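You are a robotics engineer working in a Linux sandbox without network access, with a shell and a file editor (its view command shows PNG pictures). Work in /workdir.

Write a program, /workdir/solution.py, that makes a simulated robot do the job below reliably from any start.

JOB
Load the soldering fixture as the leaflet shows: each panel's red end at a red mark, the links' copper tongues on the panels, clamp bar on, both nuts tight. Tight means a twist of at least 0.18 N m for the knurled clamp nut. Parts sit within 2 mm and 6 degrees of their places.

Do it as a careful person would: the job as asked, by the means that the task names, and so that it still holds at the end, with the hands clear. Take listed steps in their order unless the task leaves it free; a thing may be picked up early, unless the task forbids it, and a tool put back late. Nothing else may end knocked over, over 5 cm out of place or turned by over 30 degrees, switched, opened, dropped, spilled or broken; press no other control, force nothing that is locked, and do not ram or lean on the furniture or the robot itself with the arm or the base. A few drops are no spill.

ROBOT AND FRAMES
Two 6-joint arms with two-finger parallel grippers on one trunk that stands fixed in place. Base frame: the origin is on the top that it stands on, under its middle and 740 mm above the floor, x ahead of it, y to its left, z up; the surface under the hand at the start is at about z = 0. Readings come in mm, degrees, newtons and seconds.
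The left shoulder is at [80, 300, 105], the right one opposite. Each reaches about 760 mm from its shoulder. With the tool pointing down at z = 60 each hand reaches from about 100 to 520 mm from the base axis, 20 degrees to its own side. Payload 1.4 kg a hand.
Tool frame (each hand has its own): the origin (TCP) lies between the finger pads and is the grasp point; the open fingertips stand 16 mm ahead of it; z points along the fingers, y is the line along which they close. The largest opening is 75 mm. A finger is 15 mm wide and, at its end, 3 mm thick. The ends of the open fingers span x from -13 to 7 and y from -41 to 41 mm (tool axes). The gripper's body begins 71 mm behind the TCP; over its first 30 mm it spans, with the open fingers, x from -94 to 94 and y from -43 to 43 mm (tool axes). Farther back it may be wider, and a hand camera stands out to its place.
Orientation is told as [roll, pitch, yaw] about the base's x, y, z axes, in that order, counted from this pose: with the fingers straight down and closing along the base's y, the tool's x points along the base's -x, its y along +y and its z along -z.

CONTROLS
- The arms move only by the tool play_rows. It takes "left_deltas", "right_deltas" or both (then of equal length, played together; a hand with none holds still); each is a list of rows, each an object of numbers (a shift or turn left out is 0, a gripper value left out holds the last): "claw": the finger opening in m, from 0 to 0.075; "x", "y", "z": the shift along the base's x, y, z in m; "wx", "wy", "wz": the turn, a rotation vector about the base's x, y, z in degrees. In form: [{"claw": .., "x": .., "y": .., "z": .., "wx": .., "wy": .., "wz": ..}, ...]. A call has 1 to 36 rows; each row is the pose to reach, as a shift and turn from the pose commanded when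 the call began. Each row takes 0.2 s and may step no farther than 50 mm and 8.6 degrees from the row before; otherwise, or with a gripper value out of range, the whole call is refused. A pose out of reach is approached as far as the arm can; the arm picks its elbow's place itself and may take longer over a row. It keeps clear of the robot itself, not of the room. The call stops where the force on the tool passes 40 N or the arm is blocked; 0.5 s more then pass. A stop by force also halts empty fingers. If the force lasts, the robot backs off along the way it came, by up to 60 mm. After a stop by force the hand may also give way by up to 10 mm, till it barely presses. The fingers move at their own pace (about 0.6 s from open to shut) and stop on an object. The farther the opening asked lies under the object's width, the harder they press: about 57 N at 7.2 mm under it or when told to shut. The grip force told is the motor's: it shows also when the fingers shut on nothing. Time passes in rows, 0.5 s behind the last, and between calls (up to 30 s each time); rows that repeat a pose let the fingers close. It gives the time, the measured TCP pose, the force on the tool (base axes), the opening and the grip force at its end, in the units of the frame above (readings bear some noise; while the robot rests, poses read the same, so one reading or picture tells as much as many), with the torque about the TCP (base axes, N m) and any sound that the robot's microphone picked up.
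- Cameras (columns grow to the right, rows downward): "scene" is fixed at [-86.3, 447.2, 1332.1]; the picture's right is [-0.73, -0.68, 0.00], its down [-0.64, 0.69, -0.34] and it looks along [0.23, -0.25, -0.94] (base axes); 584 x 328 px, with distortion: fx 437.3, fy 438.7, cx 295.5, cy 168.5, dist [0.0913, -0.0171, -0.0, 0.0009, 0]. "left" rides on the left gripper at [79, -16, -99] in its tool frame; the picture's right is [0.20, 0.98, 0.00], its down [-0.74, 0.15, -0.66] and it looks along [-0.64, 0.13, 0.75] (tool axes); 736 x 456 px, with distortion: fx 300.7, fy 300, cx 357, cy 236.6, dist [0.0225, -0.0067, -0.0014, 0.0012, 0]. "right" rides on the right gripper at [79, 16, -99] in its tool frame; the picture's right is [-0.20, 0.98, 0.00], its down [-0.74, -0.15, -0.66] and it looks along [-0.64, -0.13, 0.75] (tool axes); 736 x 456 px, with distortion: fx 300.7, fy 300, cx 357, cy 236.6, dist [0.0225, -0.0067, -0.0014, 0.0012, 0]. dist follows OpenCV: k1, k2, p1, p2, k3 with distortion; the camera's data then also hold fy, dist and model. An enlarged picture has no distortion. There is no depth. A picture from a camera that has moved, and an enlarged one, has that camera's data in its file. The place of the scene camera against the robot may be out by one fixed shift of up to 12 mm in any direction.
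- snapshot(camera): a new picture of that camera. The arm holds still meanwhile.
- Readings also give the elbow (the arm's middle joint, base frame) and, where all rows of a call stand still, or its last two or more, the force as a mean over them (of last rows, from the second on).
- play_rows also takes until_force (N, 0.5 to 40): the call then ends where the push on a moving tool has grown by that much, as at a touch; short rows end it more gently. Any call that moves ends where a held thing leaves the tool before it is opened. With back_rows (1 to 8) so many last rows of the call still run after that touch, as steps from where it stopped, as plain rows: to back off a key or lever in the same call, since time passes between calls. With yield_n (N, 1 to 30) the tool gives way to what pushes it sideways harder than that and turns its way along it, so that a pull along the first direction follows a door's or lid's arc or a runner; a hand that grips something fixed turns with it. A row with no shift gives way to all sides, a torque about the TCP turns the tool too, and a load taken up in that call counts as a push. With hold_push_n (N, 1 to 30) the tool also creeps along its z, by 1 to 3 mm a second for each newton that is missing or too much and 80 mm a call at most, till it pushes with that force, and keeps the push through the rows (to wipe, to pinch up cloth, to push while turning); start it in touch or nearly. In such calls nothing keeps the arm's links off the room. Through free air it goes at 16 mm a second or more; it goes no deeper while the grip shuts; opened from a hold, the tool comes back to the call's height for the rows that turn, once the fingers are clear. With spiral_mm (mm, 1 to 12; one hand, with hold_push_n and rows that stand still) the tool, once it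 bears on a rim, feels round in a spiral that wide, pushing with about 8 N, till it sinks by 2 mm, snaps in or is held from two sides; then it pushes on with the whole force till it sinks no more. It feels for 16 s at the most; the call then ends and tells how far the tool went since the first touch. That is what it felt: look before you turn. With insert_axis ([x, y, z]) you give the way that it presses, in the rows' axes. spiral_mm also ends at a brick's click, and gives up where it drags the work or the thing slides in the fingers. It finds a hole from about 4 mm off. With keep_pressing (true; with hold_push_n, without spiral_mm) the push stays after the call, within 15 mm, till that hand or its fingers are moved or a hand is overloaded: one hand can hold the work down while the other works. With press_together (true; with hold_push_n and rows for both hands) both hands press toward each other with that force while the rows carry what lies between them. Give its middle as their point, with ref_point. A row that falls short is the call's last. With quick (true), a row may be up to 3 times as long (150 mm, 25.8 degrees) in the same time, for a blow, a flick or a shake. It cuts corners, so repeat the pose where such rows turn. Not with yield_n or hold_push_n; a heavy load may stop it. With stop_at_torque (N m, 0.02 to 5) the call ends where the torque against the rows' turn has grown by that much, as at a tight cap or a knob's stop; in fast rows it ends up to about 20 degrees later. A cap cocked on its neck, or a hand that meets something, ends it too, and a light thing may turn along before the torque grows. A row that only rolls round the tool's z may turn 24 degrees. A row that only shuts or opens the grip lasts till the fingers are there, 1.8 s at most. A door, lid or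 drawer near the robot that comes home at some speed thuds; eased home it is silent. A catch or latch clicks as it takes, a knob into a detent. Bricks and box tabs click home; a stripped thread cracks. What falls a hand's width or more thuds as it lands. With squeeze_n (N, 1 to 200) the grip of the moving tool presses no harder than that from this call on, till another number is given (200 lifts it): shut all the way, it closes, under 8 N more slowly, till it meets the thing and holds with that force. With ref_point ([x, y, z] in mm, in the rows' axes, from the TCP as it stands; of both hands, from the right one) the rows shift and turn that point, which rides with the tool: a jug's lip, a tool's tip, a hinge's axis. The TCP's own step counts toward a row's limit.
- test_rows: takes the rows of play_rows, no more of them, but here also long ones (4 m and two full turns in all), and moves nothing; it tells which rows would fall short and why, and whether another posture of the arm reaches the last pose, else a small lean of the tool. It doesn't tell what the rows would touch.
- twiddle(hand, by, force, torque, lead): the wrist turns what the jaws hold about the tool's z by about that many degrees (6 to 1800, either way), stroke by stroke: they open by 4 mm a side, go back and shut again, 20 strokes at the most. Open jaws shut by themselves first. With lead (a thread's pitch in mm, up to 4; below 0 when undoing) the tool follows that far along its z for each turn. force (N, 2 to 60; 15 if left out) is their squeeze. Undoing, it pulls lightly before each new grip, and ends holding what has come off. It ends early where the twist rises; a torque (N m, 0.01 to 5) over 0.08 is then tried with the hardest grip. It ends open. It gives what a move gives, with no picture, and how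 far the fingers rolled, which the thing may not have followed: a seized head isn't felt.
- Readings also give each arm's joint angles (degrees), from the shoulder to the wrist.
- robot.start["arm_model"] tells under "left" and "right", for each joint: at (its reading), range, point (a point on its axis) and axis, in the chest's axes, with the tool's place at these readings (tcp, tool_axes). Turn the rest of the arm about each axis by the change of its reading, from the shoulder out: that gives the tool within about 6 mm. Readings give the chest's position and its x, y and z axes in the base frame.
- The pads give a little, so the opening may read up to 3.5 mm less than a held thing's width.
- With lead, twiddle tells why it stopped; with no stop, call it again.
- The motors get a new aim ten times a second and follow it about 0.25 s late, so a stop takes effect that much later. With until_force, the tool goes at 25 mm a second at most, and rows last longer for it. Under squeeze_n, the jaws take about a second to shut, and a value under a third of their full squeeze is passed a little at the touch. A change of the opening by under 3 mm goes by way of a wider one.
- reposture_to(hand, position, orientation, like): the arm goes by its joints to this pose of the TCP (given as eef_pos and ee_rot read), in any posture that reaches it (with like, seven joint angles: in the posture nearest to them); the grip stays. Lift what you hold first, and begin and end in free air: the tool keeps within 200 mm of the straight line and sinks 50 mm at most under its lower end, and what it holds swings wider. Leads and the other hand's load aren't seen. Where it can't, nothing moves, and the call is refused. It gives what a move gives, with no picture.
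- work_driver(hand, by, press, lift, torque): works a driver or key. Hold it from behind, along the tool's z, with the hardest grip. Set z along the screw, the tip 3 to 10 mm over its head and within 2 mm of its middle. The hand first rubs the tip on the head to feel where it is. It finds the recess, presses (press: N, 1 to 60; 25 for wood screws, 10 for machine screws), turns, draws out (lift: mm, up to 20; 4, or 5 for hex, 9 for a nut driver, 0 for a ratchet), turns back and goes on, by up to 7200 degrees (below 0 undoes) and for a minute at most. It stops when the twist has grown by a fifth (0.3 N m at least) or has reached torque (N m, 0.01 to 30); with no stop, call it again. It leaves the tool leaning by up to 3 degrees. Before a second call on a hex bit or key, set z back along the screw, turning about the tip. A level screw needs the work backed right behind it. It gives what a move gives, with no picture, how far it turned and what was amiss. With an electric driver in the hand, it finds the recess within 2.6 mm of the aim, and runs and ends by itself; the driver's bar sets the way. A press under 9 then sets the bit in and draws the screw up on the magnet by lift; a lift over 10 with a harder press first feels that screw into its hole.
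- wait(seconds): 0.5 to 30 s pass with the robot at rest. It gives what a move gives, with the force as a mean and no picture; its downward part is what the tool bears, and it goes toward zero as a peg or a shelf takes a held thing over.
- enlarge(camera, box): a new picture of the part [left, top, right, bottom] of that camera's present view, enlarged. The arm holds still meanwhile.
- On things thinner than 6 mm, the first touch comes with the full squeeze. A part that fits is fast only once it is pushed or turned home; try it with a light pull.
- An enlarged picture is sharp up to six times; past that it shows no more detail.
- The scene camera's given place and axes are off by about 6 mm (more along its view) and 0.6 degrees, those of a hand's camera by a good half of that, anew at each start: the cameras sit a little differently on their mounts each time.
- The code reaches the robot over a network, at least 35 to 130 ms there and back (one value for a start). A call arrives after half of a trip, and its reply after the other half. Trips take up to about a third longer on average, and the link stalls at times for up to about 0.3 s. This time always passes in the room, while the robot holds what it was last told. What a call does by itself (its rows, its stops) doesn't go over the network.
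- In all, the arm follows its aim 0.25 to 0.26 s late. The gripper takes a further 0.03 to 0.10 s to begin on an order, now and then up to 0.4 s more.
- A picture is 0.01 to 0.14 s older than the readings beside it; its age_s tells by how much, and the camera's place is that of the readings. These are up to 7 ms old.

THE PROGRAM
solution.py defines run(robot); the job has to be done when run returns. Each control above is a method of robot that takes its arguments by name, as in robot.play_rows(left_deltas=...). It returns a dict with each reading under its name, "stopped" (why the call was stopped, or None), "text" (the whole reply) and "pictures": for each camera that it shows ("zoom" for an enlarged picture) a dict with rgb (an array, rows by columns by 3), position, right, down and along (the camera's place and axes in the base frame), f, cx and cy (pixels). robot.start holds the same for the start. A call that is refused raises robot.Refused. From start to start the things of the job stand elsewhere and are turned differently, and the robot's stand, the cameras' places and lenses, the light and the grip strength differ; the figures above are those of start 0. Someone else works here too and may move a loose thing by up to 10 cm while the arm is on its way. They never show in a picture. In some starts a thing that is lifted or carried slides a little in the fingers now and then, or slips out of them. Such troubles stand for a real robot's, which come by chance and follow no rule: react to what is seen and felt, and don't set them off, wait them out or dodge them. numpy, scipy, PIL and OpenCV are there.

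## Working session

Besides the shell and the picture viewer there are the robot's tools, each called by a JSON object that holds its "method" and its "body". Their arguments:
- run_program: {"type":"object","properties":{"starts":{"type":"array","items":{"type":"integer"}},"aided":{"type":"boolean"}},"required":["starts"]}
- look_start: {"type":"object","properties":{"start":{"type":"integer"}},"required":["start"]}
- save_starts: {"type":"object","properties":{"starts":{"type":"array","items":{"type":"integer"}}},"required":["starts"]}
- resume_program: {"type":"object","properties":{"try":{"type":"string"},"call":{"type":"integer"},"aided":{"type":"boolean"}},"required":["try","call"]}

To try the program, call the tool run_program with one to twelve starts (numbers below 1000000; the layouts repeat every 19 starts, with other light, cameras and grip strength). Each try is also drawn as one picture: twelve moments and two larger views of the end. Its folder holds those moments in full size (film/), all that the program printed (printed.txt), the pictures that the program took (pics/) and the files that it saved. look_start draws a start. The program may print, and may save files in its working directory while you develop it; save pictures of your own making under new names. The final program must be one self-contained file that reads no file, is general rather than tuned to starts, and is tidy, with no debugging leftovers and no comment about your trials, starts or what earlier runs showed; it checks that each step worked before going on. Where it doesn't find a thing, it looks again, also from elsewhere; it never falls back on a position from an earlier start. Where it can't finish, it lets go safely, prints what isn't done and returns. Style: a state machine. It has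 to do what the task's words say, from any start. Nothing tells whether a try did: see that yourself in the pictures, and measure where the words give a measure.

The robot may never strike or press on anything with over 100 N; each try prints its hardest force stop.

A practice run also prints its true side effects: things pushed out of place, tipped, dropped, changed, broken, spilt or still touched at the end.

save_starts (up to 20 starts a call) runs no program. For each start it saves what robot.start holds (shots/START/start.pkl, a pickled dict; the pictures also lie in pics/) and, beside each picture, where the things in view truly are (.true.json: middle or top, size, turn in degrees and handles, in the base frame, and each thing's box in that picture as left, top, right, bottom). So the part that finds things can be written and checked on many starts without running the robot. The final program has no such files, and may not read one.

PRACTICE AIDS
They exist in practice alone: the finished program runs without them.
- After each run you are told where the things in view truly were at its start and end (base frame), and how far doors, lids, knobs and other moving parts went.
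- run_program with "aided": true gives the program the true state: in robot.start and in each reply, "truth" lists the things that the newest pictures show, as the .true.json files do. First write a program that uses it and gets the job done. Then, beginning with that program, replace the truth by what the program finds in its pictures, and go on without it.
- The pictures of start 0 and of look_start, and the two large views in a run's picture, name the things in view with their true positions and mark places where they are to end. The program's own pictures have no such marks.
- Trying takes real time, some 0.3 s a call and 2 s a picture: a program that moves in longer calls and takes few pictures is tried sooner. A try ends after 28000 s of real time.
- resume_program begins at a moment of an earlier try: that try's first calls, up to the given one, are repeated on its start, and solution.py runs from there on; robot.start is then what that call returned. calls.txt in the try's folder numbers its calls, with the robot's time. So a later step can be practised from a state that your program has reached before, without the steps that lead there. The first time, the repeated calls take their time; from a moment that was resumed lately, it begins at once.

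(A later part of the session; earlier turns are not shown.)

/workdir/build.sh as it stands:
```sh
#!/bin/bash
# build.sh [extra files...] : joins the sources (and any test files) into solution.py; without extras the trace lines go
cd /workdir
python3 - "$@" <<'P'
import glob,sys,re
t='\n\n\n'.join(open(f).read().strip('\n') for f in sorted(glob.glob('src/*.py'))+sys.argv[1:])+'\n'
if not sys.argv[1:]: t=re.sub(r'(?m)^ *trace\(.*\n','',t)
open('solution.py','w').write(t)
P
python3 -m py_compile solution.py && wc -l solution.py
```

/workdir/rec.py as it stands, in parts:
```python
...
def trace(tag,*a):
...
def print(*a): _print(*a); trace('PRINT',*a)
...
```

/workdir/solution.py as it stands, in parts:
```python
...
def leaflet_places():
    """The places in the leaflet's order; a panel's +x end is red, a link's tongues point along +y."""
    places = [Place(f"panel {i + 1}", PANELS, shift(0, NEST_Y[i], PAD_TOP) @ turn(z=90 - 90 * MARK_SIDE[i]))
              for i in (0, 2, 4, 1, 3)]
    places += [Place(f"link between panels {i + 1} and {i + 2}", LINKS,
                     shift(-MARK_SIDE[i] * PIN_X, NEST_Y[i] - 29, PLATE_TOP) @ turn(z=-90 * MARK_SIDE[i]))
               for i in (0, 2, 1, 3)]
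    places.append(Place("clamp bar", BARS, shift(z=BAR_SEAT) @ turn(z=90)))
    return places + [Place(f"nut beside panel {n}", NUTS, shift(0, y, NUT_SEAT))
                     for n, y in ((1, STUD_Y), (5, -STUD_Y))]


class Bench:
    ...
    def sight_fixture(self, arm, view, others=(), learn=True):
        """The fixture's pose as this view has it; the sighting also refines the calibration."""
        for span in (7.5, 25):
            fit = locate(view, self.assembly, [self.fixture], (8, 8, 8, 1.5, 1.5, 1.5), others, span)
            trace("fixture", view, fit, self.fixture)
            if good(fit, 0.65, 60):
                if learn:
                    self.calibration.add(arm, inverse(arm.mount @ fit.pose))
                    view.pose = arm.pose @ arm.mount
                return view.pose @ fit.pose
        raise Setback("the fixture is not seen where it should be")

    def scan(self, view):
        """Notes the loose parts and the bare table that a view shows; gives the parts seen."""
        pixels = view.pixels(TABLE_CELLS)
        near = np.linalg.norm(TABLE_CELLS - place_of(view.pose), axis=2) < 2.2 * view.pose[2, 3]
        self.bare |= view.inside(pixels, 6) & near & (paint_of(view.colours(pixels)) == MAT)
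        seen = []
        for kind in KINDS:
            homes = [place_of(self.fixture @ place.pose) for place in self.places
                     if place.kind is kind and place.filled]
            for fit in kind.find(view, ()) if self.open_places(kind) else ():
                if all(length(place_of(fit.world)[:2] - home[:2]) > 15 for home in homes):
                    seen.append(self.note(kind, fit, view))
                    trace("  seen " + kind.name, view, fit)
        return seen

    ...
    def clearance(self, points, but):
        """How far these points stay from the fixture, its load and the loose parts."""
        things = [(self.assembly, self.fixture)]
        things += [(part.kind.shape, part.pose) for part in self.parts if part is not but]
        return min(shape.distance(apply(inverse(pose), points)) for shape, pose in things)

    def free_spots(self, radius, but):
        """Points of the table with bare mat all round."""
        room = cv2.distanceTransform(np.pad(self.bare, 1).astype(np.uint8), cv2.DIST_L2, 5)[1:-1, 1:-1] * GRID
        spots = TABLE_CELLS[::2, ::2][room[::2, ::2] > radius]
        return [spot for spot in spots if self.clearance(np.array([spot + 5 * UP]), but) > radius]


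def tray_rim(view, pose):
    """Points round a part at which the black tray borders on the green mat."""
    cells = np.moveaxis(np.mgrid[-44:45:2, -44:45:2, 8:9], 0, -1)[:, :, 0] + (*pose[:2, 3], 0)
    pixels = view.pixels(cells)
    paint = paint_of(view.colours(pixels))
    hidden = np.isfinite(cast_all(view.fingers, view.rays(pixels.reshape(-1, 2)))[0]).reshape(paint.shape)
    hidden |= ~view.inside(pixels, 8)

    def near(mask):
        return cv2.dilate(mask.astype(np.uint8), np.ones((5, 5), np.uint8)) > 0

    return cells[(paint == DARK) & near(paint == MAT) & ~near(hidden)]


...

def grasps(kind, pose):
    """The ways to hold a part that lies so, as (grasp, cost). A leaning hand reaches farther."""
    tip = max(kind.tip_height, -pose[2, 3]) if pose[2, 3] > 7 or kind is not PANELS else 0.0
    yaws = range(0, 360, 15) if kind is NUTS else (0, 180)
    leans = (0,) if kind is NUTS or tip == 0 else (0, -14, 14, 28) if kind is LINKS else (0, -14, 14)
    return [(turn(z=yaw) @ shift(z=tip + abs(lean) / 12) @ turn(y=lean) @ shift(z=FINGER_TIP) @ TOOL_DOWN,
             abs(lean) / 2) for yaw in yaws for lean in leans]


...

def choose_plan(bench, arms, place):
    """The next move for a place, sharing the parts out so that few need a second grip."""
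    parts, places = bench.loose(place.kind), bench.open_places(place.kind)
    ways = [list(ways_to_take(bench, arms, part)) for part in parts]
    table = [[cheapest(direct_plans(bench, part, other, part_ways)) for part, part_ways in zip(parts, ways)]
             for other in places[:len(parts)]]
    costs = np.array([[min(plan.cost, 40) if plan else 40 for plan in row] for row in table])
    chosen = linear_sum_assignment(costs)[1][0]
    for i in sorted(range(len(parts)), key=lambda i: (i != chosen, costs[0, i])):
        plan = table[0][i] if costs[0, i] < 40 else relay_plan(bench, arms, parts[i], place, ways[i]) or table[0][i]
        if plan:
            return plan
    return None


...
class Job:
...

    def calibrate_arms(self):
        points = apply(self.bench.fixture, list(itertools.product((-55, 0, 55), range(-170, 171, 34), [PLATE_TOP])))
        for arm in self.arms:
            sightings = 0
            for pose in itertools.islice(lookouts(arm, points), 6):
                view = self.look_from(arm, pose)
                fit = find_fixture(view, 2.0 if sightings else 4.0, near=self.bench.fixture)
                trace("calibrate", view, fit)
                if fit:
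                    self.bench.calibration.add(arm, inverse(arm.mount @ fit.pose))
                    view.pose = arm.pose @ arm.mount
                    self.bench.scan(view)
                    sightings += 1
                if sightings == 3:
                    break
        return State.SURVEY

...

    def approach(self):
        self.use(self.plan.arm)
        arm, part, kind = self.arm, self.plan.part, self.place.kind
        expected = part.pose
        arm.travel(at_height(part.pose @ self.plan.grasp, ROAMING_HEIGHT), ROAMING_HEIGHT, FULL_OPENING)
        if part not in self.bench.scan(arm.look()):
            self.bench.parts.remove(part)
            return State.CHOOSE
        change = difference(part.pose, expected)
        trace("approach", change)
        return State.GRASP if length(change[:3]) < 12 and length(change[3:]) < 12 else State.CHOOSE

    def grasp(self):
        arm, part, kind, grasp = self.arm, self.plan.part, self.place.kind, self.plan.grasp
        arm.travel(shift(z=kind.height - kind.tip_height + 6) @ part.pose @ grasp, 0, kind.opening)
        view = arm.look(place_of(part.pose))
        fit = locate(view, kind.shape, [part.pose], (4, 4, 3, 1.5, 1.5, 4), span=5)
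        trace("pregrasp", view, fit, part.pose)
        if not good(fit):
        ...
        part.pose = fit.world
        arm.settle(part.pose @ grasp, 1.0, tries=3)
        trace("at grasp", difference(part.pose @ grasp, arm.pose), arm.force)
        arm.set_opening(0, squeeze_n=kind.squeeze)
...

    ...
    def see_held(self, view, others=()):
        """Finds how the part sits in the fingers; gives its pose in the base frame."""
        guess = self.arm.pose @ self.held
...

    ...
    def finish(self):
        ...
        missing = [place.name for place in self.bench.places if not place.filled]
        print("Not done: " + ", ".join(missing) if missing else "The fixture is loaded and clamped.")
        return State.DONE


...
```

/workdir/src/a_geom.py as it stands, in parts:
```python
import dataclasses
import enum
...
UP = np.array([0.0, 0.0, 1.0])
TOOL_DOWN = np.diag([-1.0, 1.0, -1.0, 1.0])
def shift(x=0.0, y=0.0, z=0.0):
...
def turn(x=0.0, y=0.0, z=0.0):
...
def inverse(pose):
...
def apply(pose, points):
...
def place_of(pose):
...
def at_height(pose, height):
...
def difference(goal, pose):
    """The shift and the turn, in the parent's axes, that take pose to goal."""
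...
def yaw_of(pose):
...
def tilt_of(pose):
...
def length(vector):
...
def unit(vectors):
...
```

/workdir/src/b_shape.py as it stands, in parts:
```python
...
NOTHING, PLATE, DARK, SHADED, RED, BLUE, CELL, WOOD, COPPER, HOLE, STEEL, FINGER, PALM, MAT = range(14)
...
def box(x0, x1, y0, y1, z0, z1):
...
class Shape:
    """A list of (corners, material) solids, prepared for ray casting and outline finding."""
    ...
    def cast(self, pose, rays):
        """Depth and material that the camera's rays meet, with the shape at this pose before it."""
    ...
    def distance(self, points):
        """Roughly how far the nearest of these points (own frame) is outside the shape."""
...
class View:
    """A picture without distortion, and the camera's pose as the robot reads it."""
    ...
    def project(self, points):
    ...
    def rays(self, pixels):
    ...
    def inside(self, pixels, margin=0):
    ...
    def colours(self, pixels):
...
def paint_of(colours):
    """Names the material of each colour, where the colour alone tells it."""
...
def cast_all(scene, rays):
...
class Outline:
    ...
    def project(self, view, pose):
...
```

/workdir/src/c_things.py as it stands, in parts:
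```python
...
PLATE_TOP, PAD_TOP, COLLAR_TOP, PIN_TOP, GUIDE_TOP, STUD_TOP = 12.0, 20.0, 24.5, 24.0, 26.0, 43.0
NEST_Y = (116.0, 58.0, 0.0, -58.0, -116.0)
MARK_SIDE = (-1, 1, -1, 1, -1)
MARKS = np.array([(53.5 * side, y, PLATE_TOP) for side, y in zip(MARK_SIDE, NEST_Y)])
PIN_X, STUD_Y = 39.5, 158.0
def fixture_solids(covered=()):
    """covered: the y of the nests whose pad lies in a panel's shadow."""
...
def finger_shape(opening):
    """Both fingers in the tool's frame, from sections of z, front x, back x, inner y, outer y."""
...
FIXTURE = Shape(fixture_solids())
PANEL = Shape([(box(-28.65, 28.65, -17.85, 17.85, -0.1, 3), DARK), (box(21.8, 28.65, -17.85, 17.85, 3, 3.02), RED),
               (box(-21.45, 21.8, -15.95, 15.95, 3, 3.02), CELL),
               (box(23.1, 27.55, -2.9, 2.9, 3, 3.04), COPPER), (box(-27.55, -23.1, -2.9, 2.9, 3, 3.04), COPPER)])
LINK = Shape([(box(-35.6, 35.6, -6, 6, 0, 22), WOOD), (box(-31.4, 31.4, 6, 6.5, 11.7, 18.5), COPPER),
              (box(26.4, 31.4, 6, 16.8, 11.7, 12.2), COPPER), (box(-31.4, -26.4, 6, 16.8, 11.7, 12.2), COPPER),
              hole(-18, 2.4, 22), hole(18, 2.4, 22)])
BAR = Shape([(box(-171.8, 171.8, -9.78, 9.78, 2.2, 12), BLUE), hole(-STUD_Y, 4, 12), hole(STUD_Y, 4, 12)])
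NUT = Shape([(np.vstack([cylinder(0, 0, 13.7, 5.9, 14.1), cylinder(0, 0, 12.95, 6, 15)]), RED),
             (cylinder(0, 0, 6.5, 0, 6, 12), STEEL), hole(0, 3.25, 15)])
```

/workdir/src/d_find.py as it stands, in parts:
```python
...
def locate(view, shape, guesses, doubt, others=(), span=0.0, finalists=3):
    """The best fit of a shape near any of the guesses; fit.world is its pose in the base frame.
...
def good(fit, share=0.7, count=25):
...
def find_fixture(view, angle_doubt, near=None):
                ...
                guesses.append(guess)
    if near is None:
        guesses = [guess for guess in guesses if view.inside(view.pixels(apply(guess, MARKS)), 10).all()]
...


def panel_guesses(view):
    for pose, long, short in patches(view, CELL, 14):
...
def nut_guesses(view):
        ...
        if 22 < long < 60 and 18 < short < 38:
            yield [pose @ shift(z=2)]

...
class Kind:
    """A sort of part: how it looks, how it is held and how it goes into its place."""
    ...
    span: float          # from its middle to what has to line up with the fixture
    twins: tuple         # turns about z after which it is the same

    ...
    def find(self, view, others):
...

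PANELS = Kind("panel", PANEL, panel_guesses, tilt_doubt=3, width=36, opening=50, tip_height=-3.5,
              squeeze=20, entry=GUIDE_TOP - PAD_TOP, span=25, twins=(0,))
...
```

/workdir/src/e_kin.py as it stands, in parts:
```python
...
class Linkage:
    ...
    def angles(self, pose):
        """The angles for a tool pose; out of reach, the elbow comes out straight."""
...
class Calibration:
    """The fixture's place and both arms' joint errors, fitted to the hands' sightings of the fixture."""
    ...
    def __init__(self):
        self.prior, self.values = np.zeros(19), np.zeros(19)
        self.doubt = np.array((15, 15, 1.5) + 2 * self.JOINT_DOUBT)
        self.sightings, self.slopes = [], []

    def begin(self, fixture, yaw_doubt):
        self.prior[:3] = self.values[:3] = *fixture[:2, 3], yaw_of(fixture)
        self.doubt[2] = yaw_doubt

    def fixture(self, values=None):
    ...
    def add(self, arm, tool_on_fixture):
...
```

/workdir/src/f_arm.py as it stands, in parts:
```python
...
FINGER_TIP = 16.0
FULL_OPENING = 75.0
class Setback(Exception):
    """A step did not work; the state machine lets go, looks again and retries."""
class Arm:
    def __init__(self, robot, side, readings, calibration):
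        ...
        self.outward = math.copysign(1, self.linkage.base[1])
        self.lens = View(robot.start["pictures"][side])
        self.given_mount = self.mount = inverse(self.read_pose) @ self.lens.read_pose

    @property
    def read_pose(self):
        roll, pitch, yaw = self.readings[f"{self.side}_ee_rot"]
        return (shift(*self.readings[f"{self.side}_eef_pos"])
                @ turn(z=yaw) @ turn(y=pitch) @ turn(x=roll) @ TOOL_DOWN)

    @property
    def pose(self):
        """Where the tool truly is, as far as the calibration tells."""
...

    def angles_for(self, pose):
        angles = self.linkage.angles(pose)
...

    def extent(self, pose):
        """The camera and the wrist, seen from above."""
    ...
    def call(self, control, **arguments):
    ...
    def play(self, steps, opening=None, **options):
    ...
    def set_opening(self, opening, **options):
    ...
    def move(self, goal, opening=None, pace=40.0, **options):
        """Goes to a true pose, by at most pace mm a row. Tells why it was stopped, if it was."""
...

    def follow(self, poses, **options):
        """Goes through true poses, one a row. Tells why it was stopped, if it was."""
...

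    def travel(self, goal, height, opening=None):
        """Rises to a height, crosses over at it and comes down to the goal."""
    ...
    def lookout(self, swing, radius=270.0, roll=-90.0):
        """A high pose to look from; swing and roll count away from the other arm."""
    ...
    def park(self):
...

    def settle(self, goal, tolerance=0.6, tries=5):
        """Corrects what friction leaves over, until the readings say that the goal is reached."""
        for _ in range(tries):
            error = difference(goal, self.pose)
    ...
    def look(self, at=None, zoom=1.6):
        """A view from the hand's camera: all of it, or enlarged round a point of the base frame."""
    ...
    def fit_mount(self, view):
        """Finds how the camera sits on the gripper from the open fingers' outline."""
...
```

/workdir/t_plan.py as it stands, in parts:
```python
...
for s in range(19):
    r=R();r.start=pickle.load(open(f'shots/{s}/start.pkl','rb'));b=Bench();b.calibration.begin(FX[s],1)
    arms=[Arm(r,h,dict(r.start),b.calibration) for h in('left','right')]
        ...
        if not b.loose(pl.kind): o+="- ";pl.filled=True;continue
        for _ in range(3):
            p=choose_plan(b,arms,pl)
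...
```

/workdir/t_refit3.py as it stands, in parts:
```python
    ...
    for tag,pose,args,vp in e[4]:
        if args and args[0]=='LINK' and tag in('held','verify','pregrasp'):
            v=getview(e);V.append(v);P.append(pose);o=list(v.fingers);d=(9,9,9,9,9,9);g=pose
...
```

```bash
cd /workdir && grep -vE 'calib|fixture|held' runs/017_start0/trace.txt | cut -c1-200; grep fixture runs/017_start0/trace.txt | tail -3
```

```text
308 seat [ 1.4 -1.4 11.4 -0.7 0.8 -0.1] [2.7 0.1 0.9] [([262.0, 216.0, 54.0], -16.0, 1)]
310 seat [ 1.1 0. 9.6 -0.2 0.2 -0.2] [ 3. -1.9 1.5] [([263.0, 217.0, 52.0], -16.0, 0)]
312 seat [ 0.6 -0. 10.4 0.1 -0.1 -0.4] [ 1.3 -0.7 0.4] [([263.0, 217.0, 53.0], -16.0, 0)]
314 seat [-0.4 -0.5 6.2 -0.1 -0. -0.4] [-0.8 -2.7 2. ] [([262.0, 218.0, 49.0], -16.0, 0)]
314 range [(-150, 1), (-120, 29), (-90, 29), (-60, 30), (-30, 30), (0, 30), (30, 30), (60, 29), (90, 17)]
315 turned [ 0.1 -0.6 28.5 -0.6 -0.7 -100.5] [-2.2 2.3 1.1] [-0.17, 0.08, 0.11] 26.60 None
317 nut v9 (259.0 218.6 40.4 y0.3 t0.2) sh0.98 n57 m55 d[-0.1 0. 5.7 -0.1 -0.1 0. ] [([262.0, 218.0, 48.0], -86.0, 0)] [ 0.3 -1.8 0.1]
318 back [ 1.4 2.1 24.1 0. 0.6 59.1] [ 0.6 -0.8 -0.4] [0.02, 0.06, -0.09] 41.60
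320 turned [ -1.3 -4. 25.2 -1.4 -0.4 -106.9] [ 0.7 -0.1 -1.5] [-0.02, 0.02, 0.05] 27.00 None
322 nut v14 (258.7 219.2 40.1 y0.4 t0.2) sh0.97 n57 m53 d[-0.1 0. 5.3 -0.1 -0.1 0. ] [([262.0, 218.0, 48.0], 110.0, 0)] [-0. -1.1 0.1]
323 back [ 0.7 1.5 26.9 -0.2 0.8 59.2] [ 2. -1.8 1.5] [-0.01, 0.01, -0.05] 42.00
325 turned [ -0.7 -3.7 27.2 -0.9 -0.9 -107.1] [ 0. -1.6 1.8] [-0.01, 0.01, 0.08] 27.00 None
327 nut v19 (259.0 218.9 39.9 y0.3 t0.2) sh1.00 n56 m56 d[-0. 0. 4.7 -0. -0. -0.1] [([262.0, 218.0, 47.0], -58.0, 0)] [ 0.2 -1.5 0.5]
328 back [ 1.5 1.9 25.3 -0.3 0.6 59.2] [-1.4 0.5 -1.2] [-0.02, -0.02, -0.04] 41.90
330 turned [ -1. -4.7 25.7 -0.9 -0.6 -107.1] [ 0.1 -2. 0.9] [-0.09, -0.14, 0.07] 27.10 None
332 nut v24 (259.1 218.8 39.2 y0.2 t0.2) sh0.95 n55 m49 d[-0. 0. 4.3 -0. -0.1 -0. ] [([262.0, 218.0, 47.0], 137.0, 0)] [ 0.3 -1.6 0.2]
333 back [ 1.6 1.6 25.4 -0.3 0.5 59.4] [-1.9 -0.2 -0.9] [0.02, -0.01, -0.1] 42.10
335 turned [ -0.8 -3.5 26.3 -1.1 -0.8 -107.5] [ 1.6 -2.1 3.2] [0.06, 0.0, 0.09] 26.60 None
337 nut v29 (259.2 218.6 39.0 y0.2 t0.2) sh0.93 n54 m45 d[-0.1 0. 3.9 -0.1 -0.1 0. ] [([262.0, 218.0, 47.0], -31.0, 0)] [ 0.5 -1.8 0.5]
338 back [ 0.4 2.1 24.1 -0.5 0.7 59.1] [ 3.7 -1.3 1.1] [0.0, 0.01, -0.08] 41.60
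340 turned [ -1.6 -4.2 24.4 -1.2 -0.7 -107.5] [-0.1 -1. -1.8] [-0.08, -0.08, 0.09] 27.20 None
342 nut v34 (258.7 218.9 38.2 y0.2 t0.2) sh1.00 n60 m60 d[-0. 0. 3.4 -0.1 -0.1 -0. ] [([262.0, 218.0, 46.0], 163.0, 0)] [-0.1 -1.4 0.2]
343 back [ 0.6 2. 25.7 -0.4 0.7 59. ] [ 1.3 -1.9 1.7] [0.0, 0.01, -0.05] 42.20
345 turned [ -0.7 -3.4 26. -0.9 -1.5 -107.5] [ 2.1 -1.7 5.4] [-0.05, 0.27, 0.12] 26.60 None
347 nut v39 (258.9 218.6 37.9 y0.4 t0.0) sh0.98 n57 m55 d[-0. 0. 3. -0. -0. 0.] [([262.0, 218.0, 46.0], -4.0, 0)] [ 0.1 -1.8 0.2]
348 back [-1.4 4.9 21.7 -1.3 1.1 59. ] [ 1.2 -0.4 0.8] [0.05, 0.01, -0.04] 41.50
350 turned [ -1.4 -4. 22.8 -1.2 -1.6 -107.2] [ 0.6 -2.3 -1.2] [-0.03, -0.07, 0.1] 27.20 None
352 nut v44 (259.0 219.1 37.4 y0.4 t0.2) sh0.97 n56 m52 d[-0. 0. 2.6 -0.1 -0.1 -0. ] [([262.0, 218.0, 45.0], -171.0, 0)] [ 0.2 -1.3 0.1]
353 back [-0.1 2.3 23.4 -0.2 0.5 59.1] [ 2.4 -0.5 0.1] [-0.05, 0.05, -0.04] 42.20
355 turned [ -1.3 -4.7 24.1 -0.6 -1.6 -107.3] [ 2. -2.2 1. ] [-0.07, -0.02, 0.07] 26.50 None
357 nut v49 (258.9 218.6 36.9 y0.2 t0.3) sh0.98 n57 m55 d[-0.1 0. 2. -0.1 -0.1 -0. ] [([262.0, 218.0, 45.0], 26.0, 0)] [ 0.1 -1.8 0.3]
358 back [-0.9 2.4 22.3 -1. 0.4 58.9] [ 3.7 -1.6 0.7] [0.04, 0.02, -0.05] 42.50
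360 turned [ -1. -3.4 22.9 -0.4 -1.9 -107.2] [ 3.1 -4.1 1.2] [0.1, -0.05, 0.06] 27.20 None
362 nut v54 (259.0 219.0 36.5 y0.3 t0.2) sh0.98 n56 m54 d[-0. 0. 1.6 -0. -0.1 -0. ] [([262.0, 218.0, 44.0], -141.0, 0)] [ 0.2 -1.3 0.2]
363 back [-0.6 2. 21.2 -1. 0.5 59.3] [ 4.3 -0.3 2.4] [-0.03, 0.03, -0.03] 42.20
365 turned [ -1.7 -4.2 21.6 -1. -1.4 -107.4] [ 1.4 -2.3 -0.1] [-0.05, -0.09, 0.13] 26.50 None
367 nut v59 (258.8 219.3 36.4 y0.4 t0.2) sh0.98 n54 m52 d[-0. 0. 1.2 -0.1 -0. 0. ] [([262.0, 218.0, 44.0], 56.0, 0)] [ 0.1 -1.1 0.5]
368 back [ 0.3 3.2 22.3 -0.2 1. 59.3] [ 1.4 -0.9 0. ] [0.04, -0.02, -0.07] 41.50
370 turned [ -0.6 -3.5 22.2 -1. -1.4 -107.2] [-0.3 -2.5 1.8] [-0.03, -0.17, 0.06] 27.20 None
372 nut v64 (259.1 218.4 35.7 y0.3 t0.2) sh0.91 n52 m42 d[-0.1 0. 0.7 -0.1 -0.1 0. ] [([262.0, 218.0, 43.0], -111.0, 0)] [ 0.3 -2. 0.3]
373 back [-0.1 1.8 21.8 -0.2 0.2 59.1] [ 4. -1. 0.7] [-0.05, 0.0, 0.0] 42.20
375 turned [ -0.8 -3.4 22.2 -0.9 -1. -107. ] [-1.3 -0.5 -0.9] [-0.02, -0.26, 0.1] 26.60 None
377 nut v69 (258.9 218.5 35.1 y0.2 t0.3) sh0.95 n56 m50 d[-0.1 0. 0.2 -0.1 -0.1 -0. ] [([262.0, 218.0, 43.0], 85.0, 0)] [ 0.2 -1.9 0.3]
378 back [-1.3 2.5 19.7 -0.6 0.5 59.2] [ 1.7 -0.7 0.5] [-0.05, 0.01, -0.05] 41.60
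380   stopped play_rows stopped in row 20 (left hand): the torque grew by the amount asked; the commanded pose is now the measured one
380 turned [ -0.3 -2. 20.3 -0.3 -1.3 -84. ] [-1.2 1.2 -0.9] [0.01, -0.03, -0.12] 26.60 stopped in row 20 (left hand): the torque grew by the amount asked; the commanded pose is now the measured one
382 end [([262.0, 218.0, 43.0], -40.0, 0)]
382 PRINT real s 277 cpu 13 calls 382
367 fixture v59 (259.9 61.4 -0.4 y0.4 t0.2) sh0.88 n258 m186 d[-0.4 0.8 -0.4 0.2 0.1 0. ]
372 fixture v64 (259.7 60.6 -0.7 y0.2 t0.3) sh0.87 n247 m175 d[-0.7 -0.1 -0.7 0.3 0.2 -0.2]
377 fixture v69 (259.6 60.6 -0.8 y0.3 t0.3) sh0.87 n249 m175 d[-0.7 0. -0.8 0.3 0.2 -0.1]
```

```bash
cd /workdir && cat > cfg.py <<'E'
CFG=dict(resume=('015_start0',307))
def test(job,state):
    arm=job.arm;arm.call('wait',seconds=0.5)
    def tr():
        arm.look();return [(t['centre'],t['yaw'],t['tilt']) for t in arm.readings.get('truth',[]) if 'nut' in t['name'] and t['centre'][2]>30]
    axis=shift(259,218.7,35)
    tool=lambda yaw: axis@turn(z=yaw)@shift(z=5+16)@TOOL_DOWN
    def rd(): return round(yaw_of(arm.pose@TOOL_DOWN),1),arm.force,arm.readings['left_wrist_torque'],arm.opening
    arm.follow([tool(a) for a in np.arange(-80,41,8)]);arm.settle(tool(40))
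    arm.set_opening(0,squeeze_n=40);trace('closed',*rd(),tr())
    for tq in (0.2,0.3,0.4,0.6,0.9):
        y=yaw_of(arm.pose@TOOL_DOWN)
        st=arm.follow([tool(y-a) for a in np.arange(1,25)*1.5],stop_at_torque=tq)
        trace('turned',tq,*rd(),(st or '')[:18],tr())
    print(arm.call('wait',seconds=0.5)['text'])
    for k in range(8):
        y=yaw_of(arm.pose@TOOL_DOWN)
        arm.follow([tool(y+4)]*3);trace('undo',*rd(),tr())
E
./build.sh cfg.py rec.py
```

```text
1464 solution.py
```

{"method": "resume_program", "body": {"try": "017_start0", "call": 382, "aided": true}}

```text
start 0: the program ran to its end; ended at 615 s after 33 calls; force stops 0; side effects: sf nut1 is still touched; picture: runs/018_start0/film.png
truly, at the start (base frame, mm): red-tipped solar panel middle [200.0, 389.0, 17.0], turned -91.0 degrees; red-tipped solar panel middle [198.0, 297.0, 17.0], turned 89.0 degrees; red-tipped solar panel middle [264.0, 388.0, 17.0], turned 89.0 degrees; red-tipped solar panel middle [262.0, 296.0, 17.0], turned -91.0 degrees; red-tipped solar panel middle [327.0, 341.0, 17.0], turned -91.0 degrees; tab link middle [104.0, -30.0, 11.0], turned -92.0 degrees; tab link middle [137.0, -188.0, 11.0], turned 110.0 degrees; tab link middle [289.0, -180.0, 15.0], turned -174.0 degrees; tab link middle [306.0, -321.0, 15.0], turned -95.0 degrees; clamp bar middle [394.0, 85.0, 6.0], turned 93.0 degrees; knurled clamp nut middle [369.0, -176.0, 12.0], turned 41.0 degrees; knurled clamp nut middle [352.0, -354.0, 12.0], turned 58.0 degrees; black parts tray middle [314.0, -268.0, 5.0], turned -95.0 degrees; panel rest middle [263.0, 342.0, 8.0], turned -91.0 degrees; leaflet middle [596.0, 60.0, 133.0], turned -90.0 degrees
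truly, at the end (base frame, mm): red-tipped solar panel middle [262.0, 118.0, 22.0], turned -180.0 degrees; red-tipped solar panel middle [262.0, 2.0, 22.0], turned -180.0 degrees; red-tipped solar panel middle [262.0, 176.0, 22.0], turned 0.0 degrees; red-tipped solar panel middle [262.0, -56.0, 22.0], turned 0.0 degrees; red-tipped solar panel middle [262.0, 60.0, 22.0], turned 0.0 degrees; tab link middle [297.0, 147.0, 23.0], turned -90.0 degrees; tab link middle [228.0, 89.0, 23.0], turned 90.0 degrees; tab link middle [296.0, 31.0, 23.0], turned -90.0 degrees; tab link middle [228.0, -27.0, 23.0], turned 90.0 degrees; clamp bar middle [261.0, 61.0, 29.0], turned 90.0 degrees; knurled clamp nut middle [369.0, -176.0, 12.0], turned 41.0 degrees; knurled clamp nut middle [262.0, 218.0, 43.0], turned -47.0 degrees; panel rest middle [263.0, 342.0, 8.0], turned -91.0 degrees; black parts tray middle [314.0, -268.0, 5.0], turned -95.0 degrees; leaflet middle [596.0, 60.0, 133.0], turned -90.0 degrees
time_s: 604.5
left_eef_pos: [263.5, 214.4, 55.5]
left_ee_rot: [0.5, -1.4, -24.1]
left_force: [0.2, -0.1, -0.8]
left_mean force: [-0.36, 0.92, 0.17]
left_wrist_torque: [0.02, -0.01, 0.36]
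left_grip_width: 26.2
left_finger_force: 33.0
left_joint angles: [23.3, -0.6, 0.0, 121.0, 58.1, 90.4, -0.8]
left_elbow: [76.0, 293.1, 369.0]
right_eef_pos: [255.3, -492.2, 150.6]
right_ee_rot: [-0.2, -0.6, 47.3]
right_force: [0.1, 0.3, 0.4]
right_mean force: [-0.17, 0.07, 0.36]
right_wrist_torque: [-0.02, 0.03, 0.0]
right_grip_width: 41.6
right_finger_force: 0.1
right_joint angles: [-35.7, 0.8, 0.0, 97.9, 81.0, 89.4, -83.0]
right_elbow: [79.1, -313.9, 368.9]
chest position: [0.1, 0.0, 105.0]
chest axes: [[1.0, 0.0, 0.0], [0.0, 1.0, 0.0], [0.0, 0.0, 1.0]]
real s 70 cpu 1 calls 340
```

```bash
cd /workdir && grep -vE 'calib|fixture|held|PRINT|stopped play' runs/018_start0/trace.txt | cut -c1-200
```

```text
313 closed 40.00 [-0.2 -0.8 0.7] [0.17, 0.32, -0.03] 26.40 [([262.0, 218.0, 43.0], -40.0, 0)]
315 turned 0.20 39.20 [ 0.1 0. -0.6] [-0.04, -0.2, -0.04] 26.40 stopped in row 3 ( [([262.0, 218.0, 43.0], -40.0, 0)]
317 turned 0.30 31.20 [0.4 1. 1. ] [-0.09, -0.02, -0.04] 26.30 stopped in row 8 ( [([262.0, 218.0, 43.0], -45.0, 0)]
319 turned 0.40 24.10 [ 1.1 -0.3 -0.3] [-0.09, -0.06, -0.05] 26.30 stopped in row 8 ( [([262.0, 218.0, 43.0], -49.0, 0)]
321 turned 0.60 8.30 [ 0.9 -0.3 0.6] [-0.07, 0.13, -0.08] 26.40 stopped in row 15 [([262.0, 218.0, 43.0], -63.0, 0)]
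323 turned 0.90 -23.50 [-0.4 2.2 0.5] [-0.15, 0.06, 0.45] 26.20 [([262.0, 218.0, 43.0], -67.0, 0)]
326 undo -23.50 [ 0.5 0.3 -1. ] [-0.03, -0.02, -0.02] 26.20 [([262.0, 218.0, 43.0], -68.0, 0)]
328 undo -21.70 [-0.8 0.7 -0.5] [-0.08, 0.06, -0.27] 26.20 [([262.0, 218.0, 43.0], -67.0, 0)]
330 undo -18.90 [-0.4 0. -0.3] [-0.13, -0.02, -0.46] 26.30 [([262.0, 218.0, 43.0], -67.0, 0)]
332 undo -15.20 [ 0.9 1.1 -0.2] [-0.04, 0.05, -0.45] 26.30 [([262.0, 218.0, 43.0], -64.0, 0)]
334 undo -11.10 [-1.1 -0.5 -0.5] [-0.21, -0.13, -0.44] 26.30 [([262.0, 218.0, 43.0], -60.0, 0)]
336 undo -6.90 [ 1.9 -0.1 -0.8] [-0.09, 0.07, -0.39] 26.40 [([262.0, 218.0, 43.0], -56.0, 0)]
338 undo -2.60 [ 1.6 0.9 -0.2] [-0.22, -0.07, -0.33] 26.40 [([262.0, 218.0, 43.0], -52.0, 0)]
340 undo 2.10 [ 2.3 0. -0.3] [0.19, 0.13, -0.34] 26.40 [([262.0, 218.0, 43.0], -47.0, 0)]
```

```bash
cd /workdir && cat > src/g_bench.py <<'E'
# ----------------------------------------------------------------------------------------------
# What is known of the bench: the fixture, its places, the loose parts and the free table.
# ----------------------------------------------------------------------------------------------

GRID = 10.0
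TABLE_CELLS = np.moveaxis(np.mgrid[0:560:GRID, -820:820:GRID, 0:1], 0, -1)[:, :, 0]
BAR_SEAT = PAD_TOP + 3
NUT_SEAT = BAR_SEAT + 12


@dataclasses.dataclass(eq=False)
class Place:
    name: str
    kind: Kind
    pose: np.ndarray     # in the fixture's frame
    filled: bool = False
    play: np.ndarray = dataclasses.field(default_factory=shift)     # how its part sits in it
    setbacks: int = 0

    def home(self, fixture, part):
        """Of the poses in which a part fills this place, the one nearest to the part's own."""
        if self.kind is NUTS:
            return fixture @ self.pose @ turn(z=yaw_of(inverse(fixture) @ part))
        return min((fixture @ self.pose @ turn(z=twin) for twin in self.kind.twins),
                   key=lambda pose: length(difference(pose, part)))

    def error(self, fixture, part):
        return difference(inverse(self.home(fixture, part)) @ part, np.eye(4))

    def holds(self, fixture, part, slack=0.0):
        error = self.error(fixture, part)
        return length(error[:2]) < 1.7 + slack and abs(error[2]) < 1.6 + slack and length(error[3:]) < 3 + slack


@dataclasses.dataclass(eq=False)
class Part:
    kind: Kind
    pose: np.ndarray     # in the base frame
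    merit: float = 0.0
    rim: np.ndarray = ()     # points of the tray's rim close by


def leaflet_places():
    """The places in the leaflet's order; a panel's +x end is red, a link's tongues point along +y."""
    places = [Place(f"panel {i + 1}", PANELS, shift(0, NEST_Y[i], PAD_TOP) @ turn(z=90 - 90 * MARK_SIDE[i]))
              for i in (0, 2, 4, 1, 3)]
    places += [Place(f"link between panels {i + 1} and {i + 2}", LINKS,
                     shift(-MARK_SIDE[i] * PIN_X, NEST_Y[i] - 29, PLATE_TOP) @ turn(z=-90 * MARK_SIDE[i]))
               for i in (0, 2, 1, 3)]
    places.append(Place("clamp bar", BARS, shift(z=BAR_SEAT) @ turn(z=90)))
    return places + [Place(f"nut beside panel {n}", NUTS, shift(0, y, NUT_SEAT))
                     for n, y in ((1, STUD_Y), (5, -STUD_Y))]


class Bench:
    def __init__(self):
        self.calibration = Calibration()
        self.places = leaflet_places()
        self.parts = []
        self.assembly = FIXTURE
        self.bare = np.zeros(TABLE_CELLS.shape[:2], bool)

    @property
    def fixture(self):
        return self.calibration.fixture()

    def loose(self, kind):
        return [part for part in self.parts if part.kind is kind]

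    def open_places(self, kind):
        return [place for place in self.places if place.kind is kind and not place.filled]

    def lacks(self, kind):
        return len(self.loose(kind)) < len(self.open_places(kind))

    def forget(self, part):
        self.parts = [other for other in self.parts if other is not part]

    def shape_with(self, places):
        """One shape of the fixture and the parts in these places, to be recognised as a whole."""
        solids = fixture_solids([place.pose[1, 3] for place in places if place.kind is PANELS])
        for place in places:
            for corners, material in place.kind.shape.solids:
                look = STEEL if place.kind in (BARS, NUTS) else SHADED if material == DARK else material
                solids.append((apply(place.pose @ place.play, corners), look))
        return Shape(solids)

    def update_assembly(self):
        self.assembly = self.shape_with([place for place in self.places if place.filled])

    def sight_fixture(self, arm, view, others=(), learn=True):
        """The fixture's pose as this view has it; the sighting also refines the calibration."""
        for span in (7.5, 25):
            fit = locate(view, self.assembly, [self.fixture], (8, 8, 8, 1.5, 1.5, 1.5), others, span)
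            trace("fixture", view, fit, self.fixture)
            if good(fit, 0.62, 60):
                if learn and good(fit, 0.8, 150):
                    self.calibration.add(arm, inverse(arm.mount @ fit.pose))
                    view.pose = arm.pose @ arm.mount
                return view.pose @ fit.pose
        raise Setback("the fixture is not seen where it should be")

    def scan(self, view):
        """Notes the loose parts and the bare table that a view shows; gives the parts seen."""
        pixels = view.pixels(TABLE_CELLS)
        near = np.linalg.norm(TABLE_CELLS - place_of(view.pose), axis=2) < 2.2 * view.pose[2, 3]
        self.bare |= view.inside(pixels, 6) & near & (paint_of(view.colours(pixels)) == MAT)
        seen = []
        for kind in KINDS:
            filled = [place for place in self.places if place.kind is kind and place.filled]
            for fit in kind.find(view, ()) if self.open_places(kind) else ():
                if all(length(place.error(self.fixture, fit.world)[:2]) > 15 for place in filled):
                    seen.append(self.note(kind, fit, view))
                    trace("  seen " + kind.name, view, fit)
        return seen

    def note(self, kind, fit, view):
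        same = [part for part in self.loose(kind)
                if kind is BARS or length(difference(part.pose, fit.world)[:2]) < max(kind.width, 20)]
        part = same[0] if same else Part(kind, fit.world, -math.inf)
        self.parts = [other for other in self.parts if other not in same] + [part]
        if fit.merit > 0.8 * part.merit or length(difference(part.pose, fit.world)[:2]) > 12:
            part.pose, part.merit = fit.world, fit.merit
            part.rim = tray_rim(view, fit.world)
        return part

    def clearance(self, points, but):
        """How far these points stay from the fixture, its load and the loose parts."""
        things = [(self.assembly, self.fixture)]
        things += [(part.kind.shape, part.pose) for part in self.parts if part is not but]
        return min(shape.distance(apply(inverse(pose), points)) for shape, pose in things)

    def free_spots(self, radius, but):
        """Points of the table with bare mat all round."""
        room = cv2.distanceTransform(np.pad(self.bare, 1).astype(np.uint8), cv2.DIST_L2, 5)[1:-1, 1:-1] * GRID
        spots = TABLE_CELLS[::2, ::2][room[::2, ::2] > radius]
        return [spot for spot in spots if self.clearance(np.array([spot + 5 * UP]), but) > radius]


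def tray_rim(view, pose):
    """Points round a part at which the black tray borders on the green mat."""
    cells = np.moveaxis(np.mgrid[-44:45:2, -44:45:2, 8:9], 0, -1)[:, :, 0] + (*pose[:2, 3], 0)
    pixels = view.pixels(cells)
    paint = paint_of(view.colours(pixels))
    hidden = np.isfinite(cast_all(view.fingers, view.rays(pixels.reshape(-1, 2)))[0]).reshape(paint.shape)
    hidden |= ~view.inside(pixels, 8)

    def near(mask):
        return cv2.dilate(mask.astype(np.uint8), np.ones((5, 5), np.uint8)) > 0

    tray = cv2.morphologyEx((paint == DARK).astype(np.uint8), cv2.MORPH_OPEN, np.ones((3, 3), np.uint8)) > 0
    return cells[tray & near(paint == MAT) & ~near(hidden)]
E
cat > src/h_plan.py <<'E'
# ----------------------------------------------------------------------------------------------
# Planning: where to look from, which hand takes which part how, and where it puts it down.
# ----------------------------------------------------------------------------------------------

CARRY_HEIGHT = STUD_TOP + 11       # of a carried part's underside
ROAMING_HEIGHT = 80.0              # of an empty hand's TCP
STEEPEST_LEAN = 22.0               # of a hand that takes a part which lies aslant
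RELAY_COST = 40.0
IMPOSSIBLE = 1e4


@dataclasses.dataclass(eq=False)
class Plan:
    arm: Arm
    part: Part
    grasp: np.ndarray    # the tool's pose in the part's frame
    goal: np.ndarray     # the part's pose at the end, in the base frame
    direct: bool         # whether the goal is the part's place, rather than a spot on the table
    cost: float


def in_sight(arm, pose, points):
    """How large these points' surroundings would show in the hand's camera; 0 where hidden."""
    seen = apply(inverse(pose @ arm.mount), points)
    hidden = np.isfinite(finger_shape(FULL_OPENING).cast(inverse(arm.mount), seen)[0])
    return (arm.lens.inside(arm.lens.project(seen), 35) & ~hidden) * 300 / np.linalg.norm(seen, axis=1)


def lookout_settings(arm):
    settings = itertools.product(range(-75, 91, 15), (200, 260, 320), range(-90, 91, 45))
    return [np.array(setting) for setting in settings
            if arm.margin(arm.lookout(*setting)) > 6 and arm.room(arm.lookout(*setting)) > 30]


def lookouts(arm, points, avoid=None):
    """Poses with a good view of the points, the best first, each unlike the ones before it.

    avoid: the other arm, if it is not parked.
    """
    def apart(pose):
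        return np.linalg.norm(arm.extent(pose)[:, None] - avoid.extent(avoid.pose), axis=2).min() > 170

    settings = [setting for setting in lookout_settings(arm) if avoid is None or apart(arm.lookout(*setting))]
    settings.sort(key=lambda setting: -in_sight(arm, arm.lookout(*setting), points).sum())
    while settings:
        best = settings[0]
        yield arm.lookout(*best)
        settings = [setting for setting in settings if length((setting - best) / (30, 100, 70)) > 1]


def search_round(arms, arm, middle, reach):
    """(arm, pose) after (arm, pose) that together cover the table, beginning round a point of it."""
    cells = TABLE_CELLS[6:46:3, ::3].reshape(-1, 3)
    interest = 1 / (1 + (np.linalg.norm(cells - middle, axis=1) / reach) ** 4)
    options = [(other, other.lookout(*setting)) for other in arms for setting in lookout_settings(other)]
    cover = np.array([np.clip(3 * in_sight(*option, cells) - 2, 0, 0.85) for option in options])
    while True:
        best = np.argmax(cover @ interest * [1.0 if other is arm else 0.6 for other, _ in options])
        yield options[best]
        arm, interest, cover[best] = options[best][0], interest * (1 - cover[best]), 0


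def strain(arm, part_pose, grasp):
    """How awkward it is to hold a part so and to lift it: 0 if easy, IMPOSSIBLE if it can't be done."""
    tool = part_pose @ grasp
    lifted = shift(z=max(CARRY_HEIGHT - part_pose[2, 3], ROAMING_HEIGHT - tool[2, 3])) @ tool
    margin, room = min(arm.margin(tool) - 2, arm.margin(lifted)), arm.room(tool)
    if margin < 1 or room < 0:
        return IMPOSSIBLE
    failures = sum(length(difference(tool, pose)) < 12 for pose in arm.failed_poses)
    return max(0.0, 8 - margin) + max(0.0, 30 - room) / 6 + 15 * failures


def grasps(kind, pose):
    """The ways to hold a part that lies so, as (grasp, cost). A leaning hand reaches farther."""
    flat_on_table = kind is PANELS and pose[2, 3] < 8
    tip = 0.0 if flat_on_table else kind.tip_height
    yaws = range(0, 360, 15) if kind is NUTS else (0, 180)
    leans = (0,) if kind is NUTS or flat_on_table else (0, -14, 14, 28) if kind is LINKS else (0, -14, 14)
    righted = turn(*unit(np.cross(UP, pose[2, :3])) * max(0.0, tilt_of(pose) - STEEPEST_LEAN))
    for yaw, lean in itertools.product(yaws, leans):
        grasp = (shift(z=tip + abs(lean) / 12) @ righted @ turn(z=yaw) @ turn(y=lean)
                 @ shift(x=-1.5, z=FINGER_TIP) @ TOOL_DOWN)
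        yield grasp, abs(lean) / 2 + 40 * max(0.0, abs((pose @ grasp)[2, 1]) - 0.05)


def crowding(bench, part, grasp):
    """The cost of what stands where the open fingers come down."""
    half = part.kind.opening / 2
    points = apply(part.pose @ grasp, [(x, side * (half + y), z) for side in (-1, 1) for y in (-3, 4)
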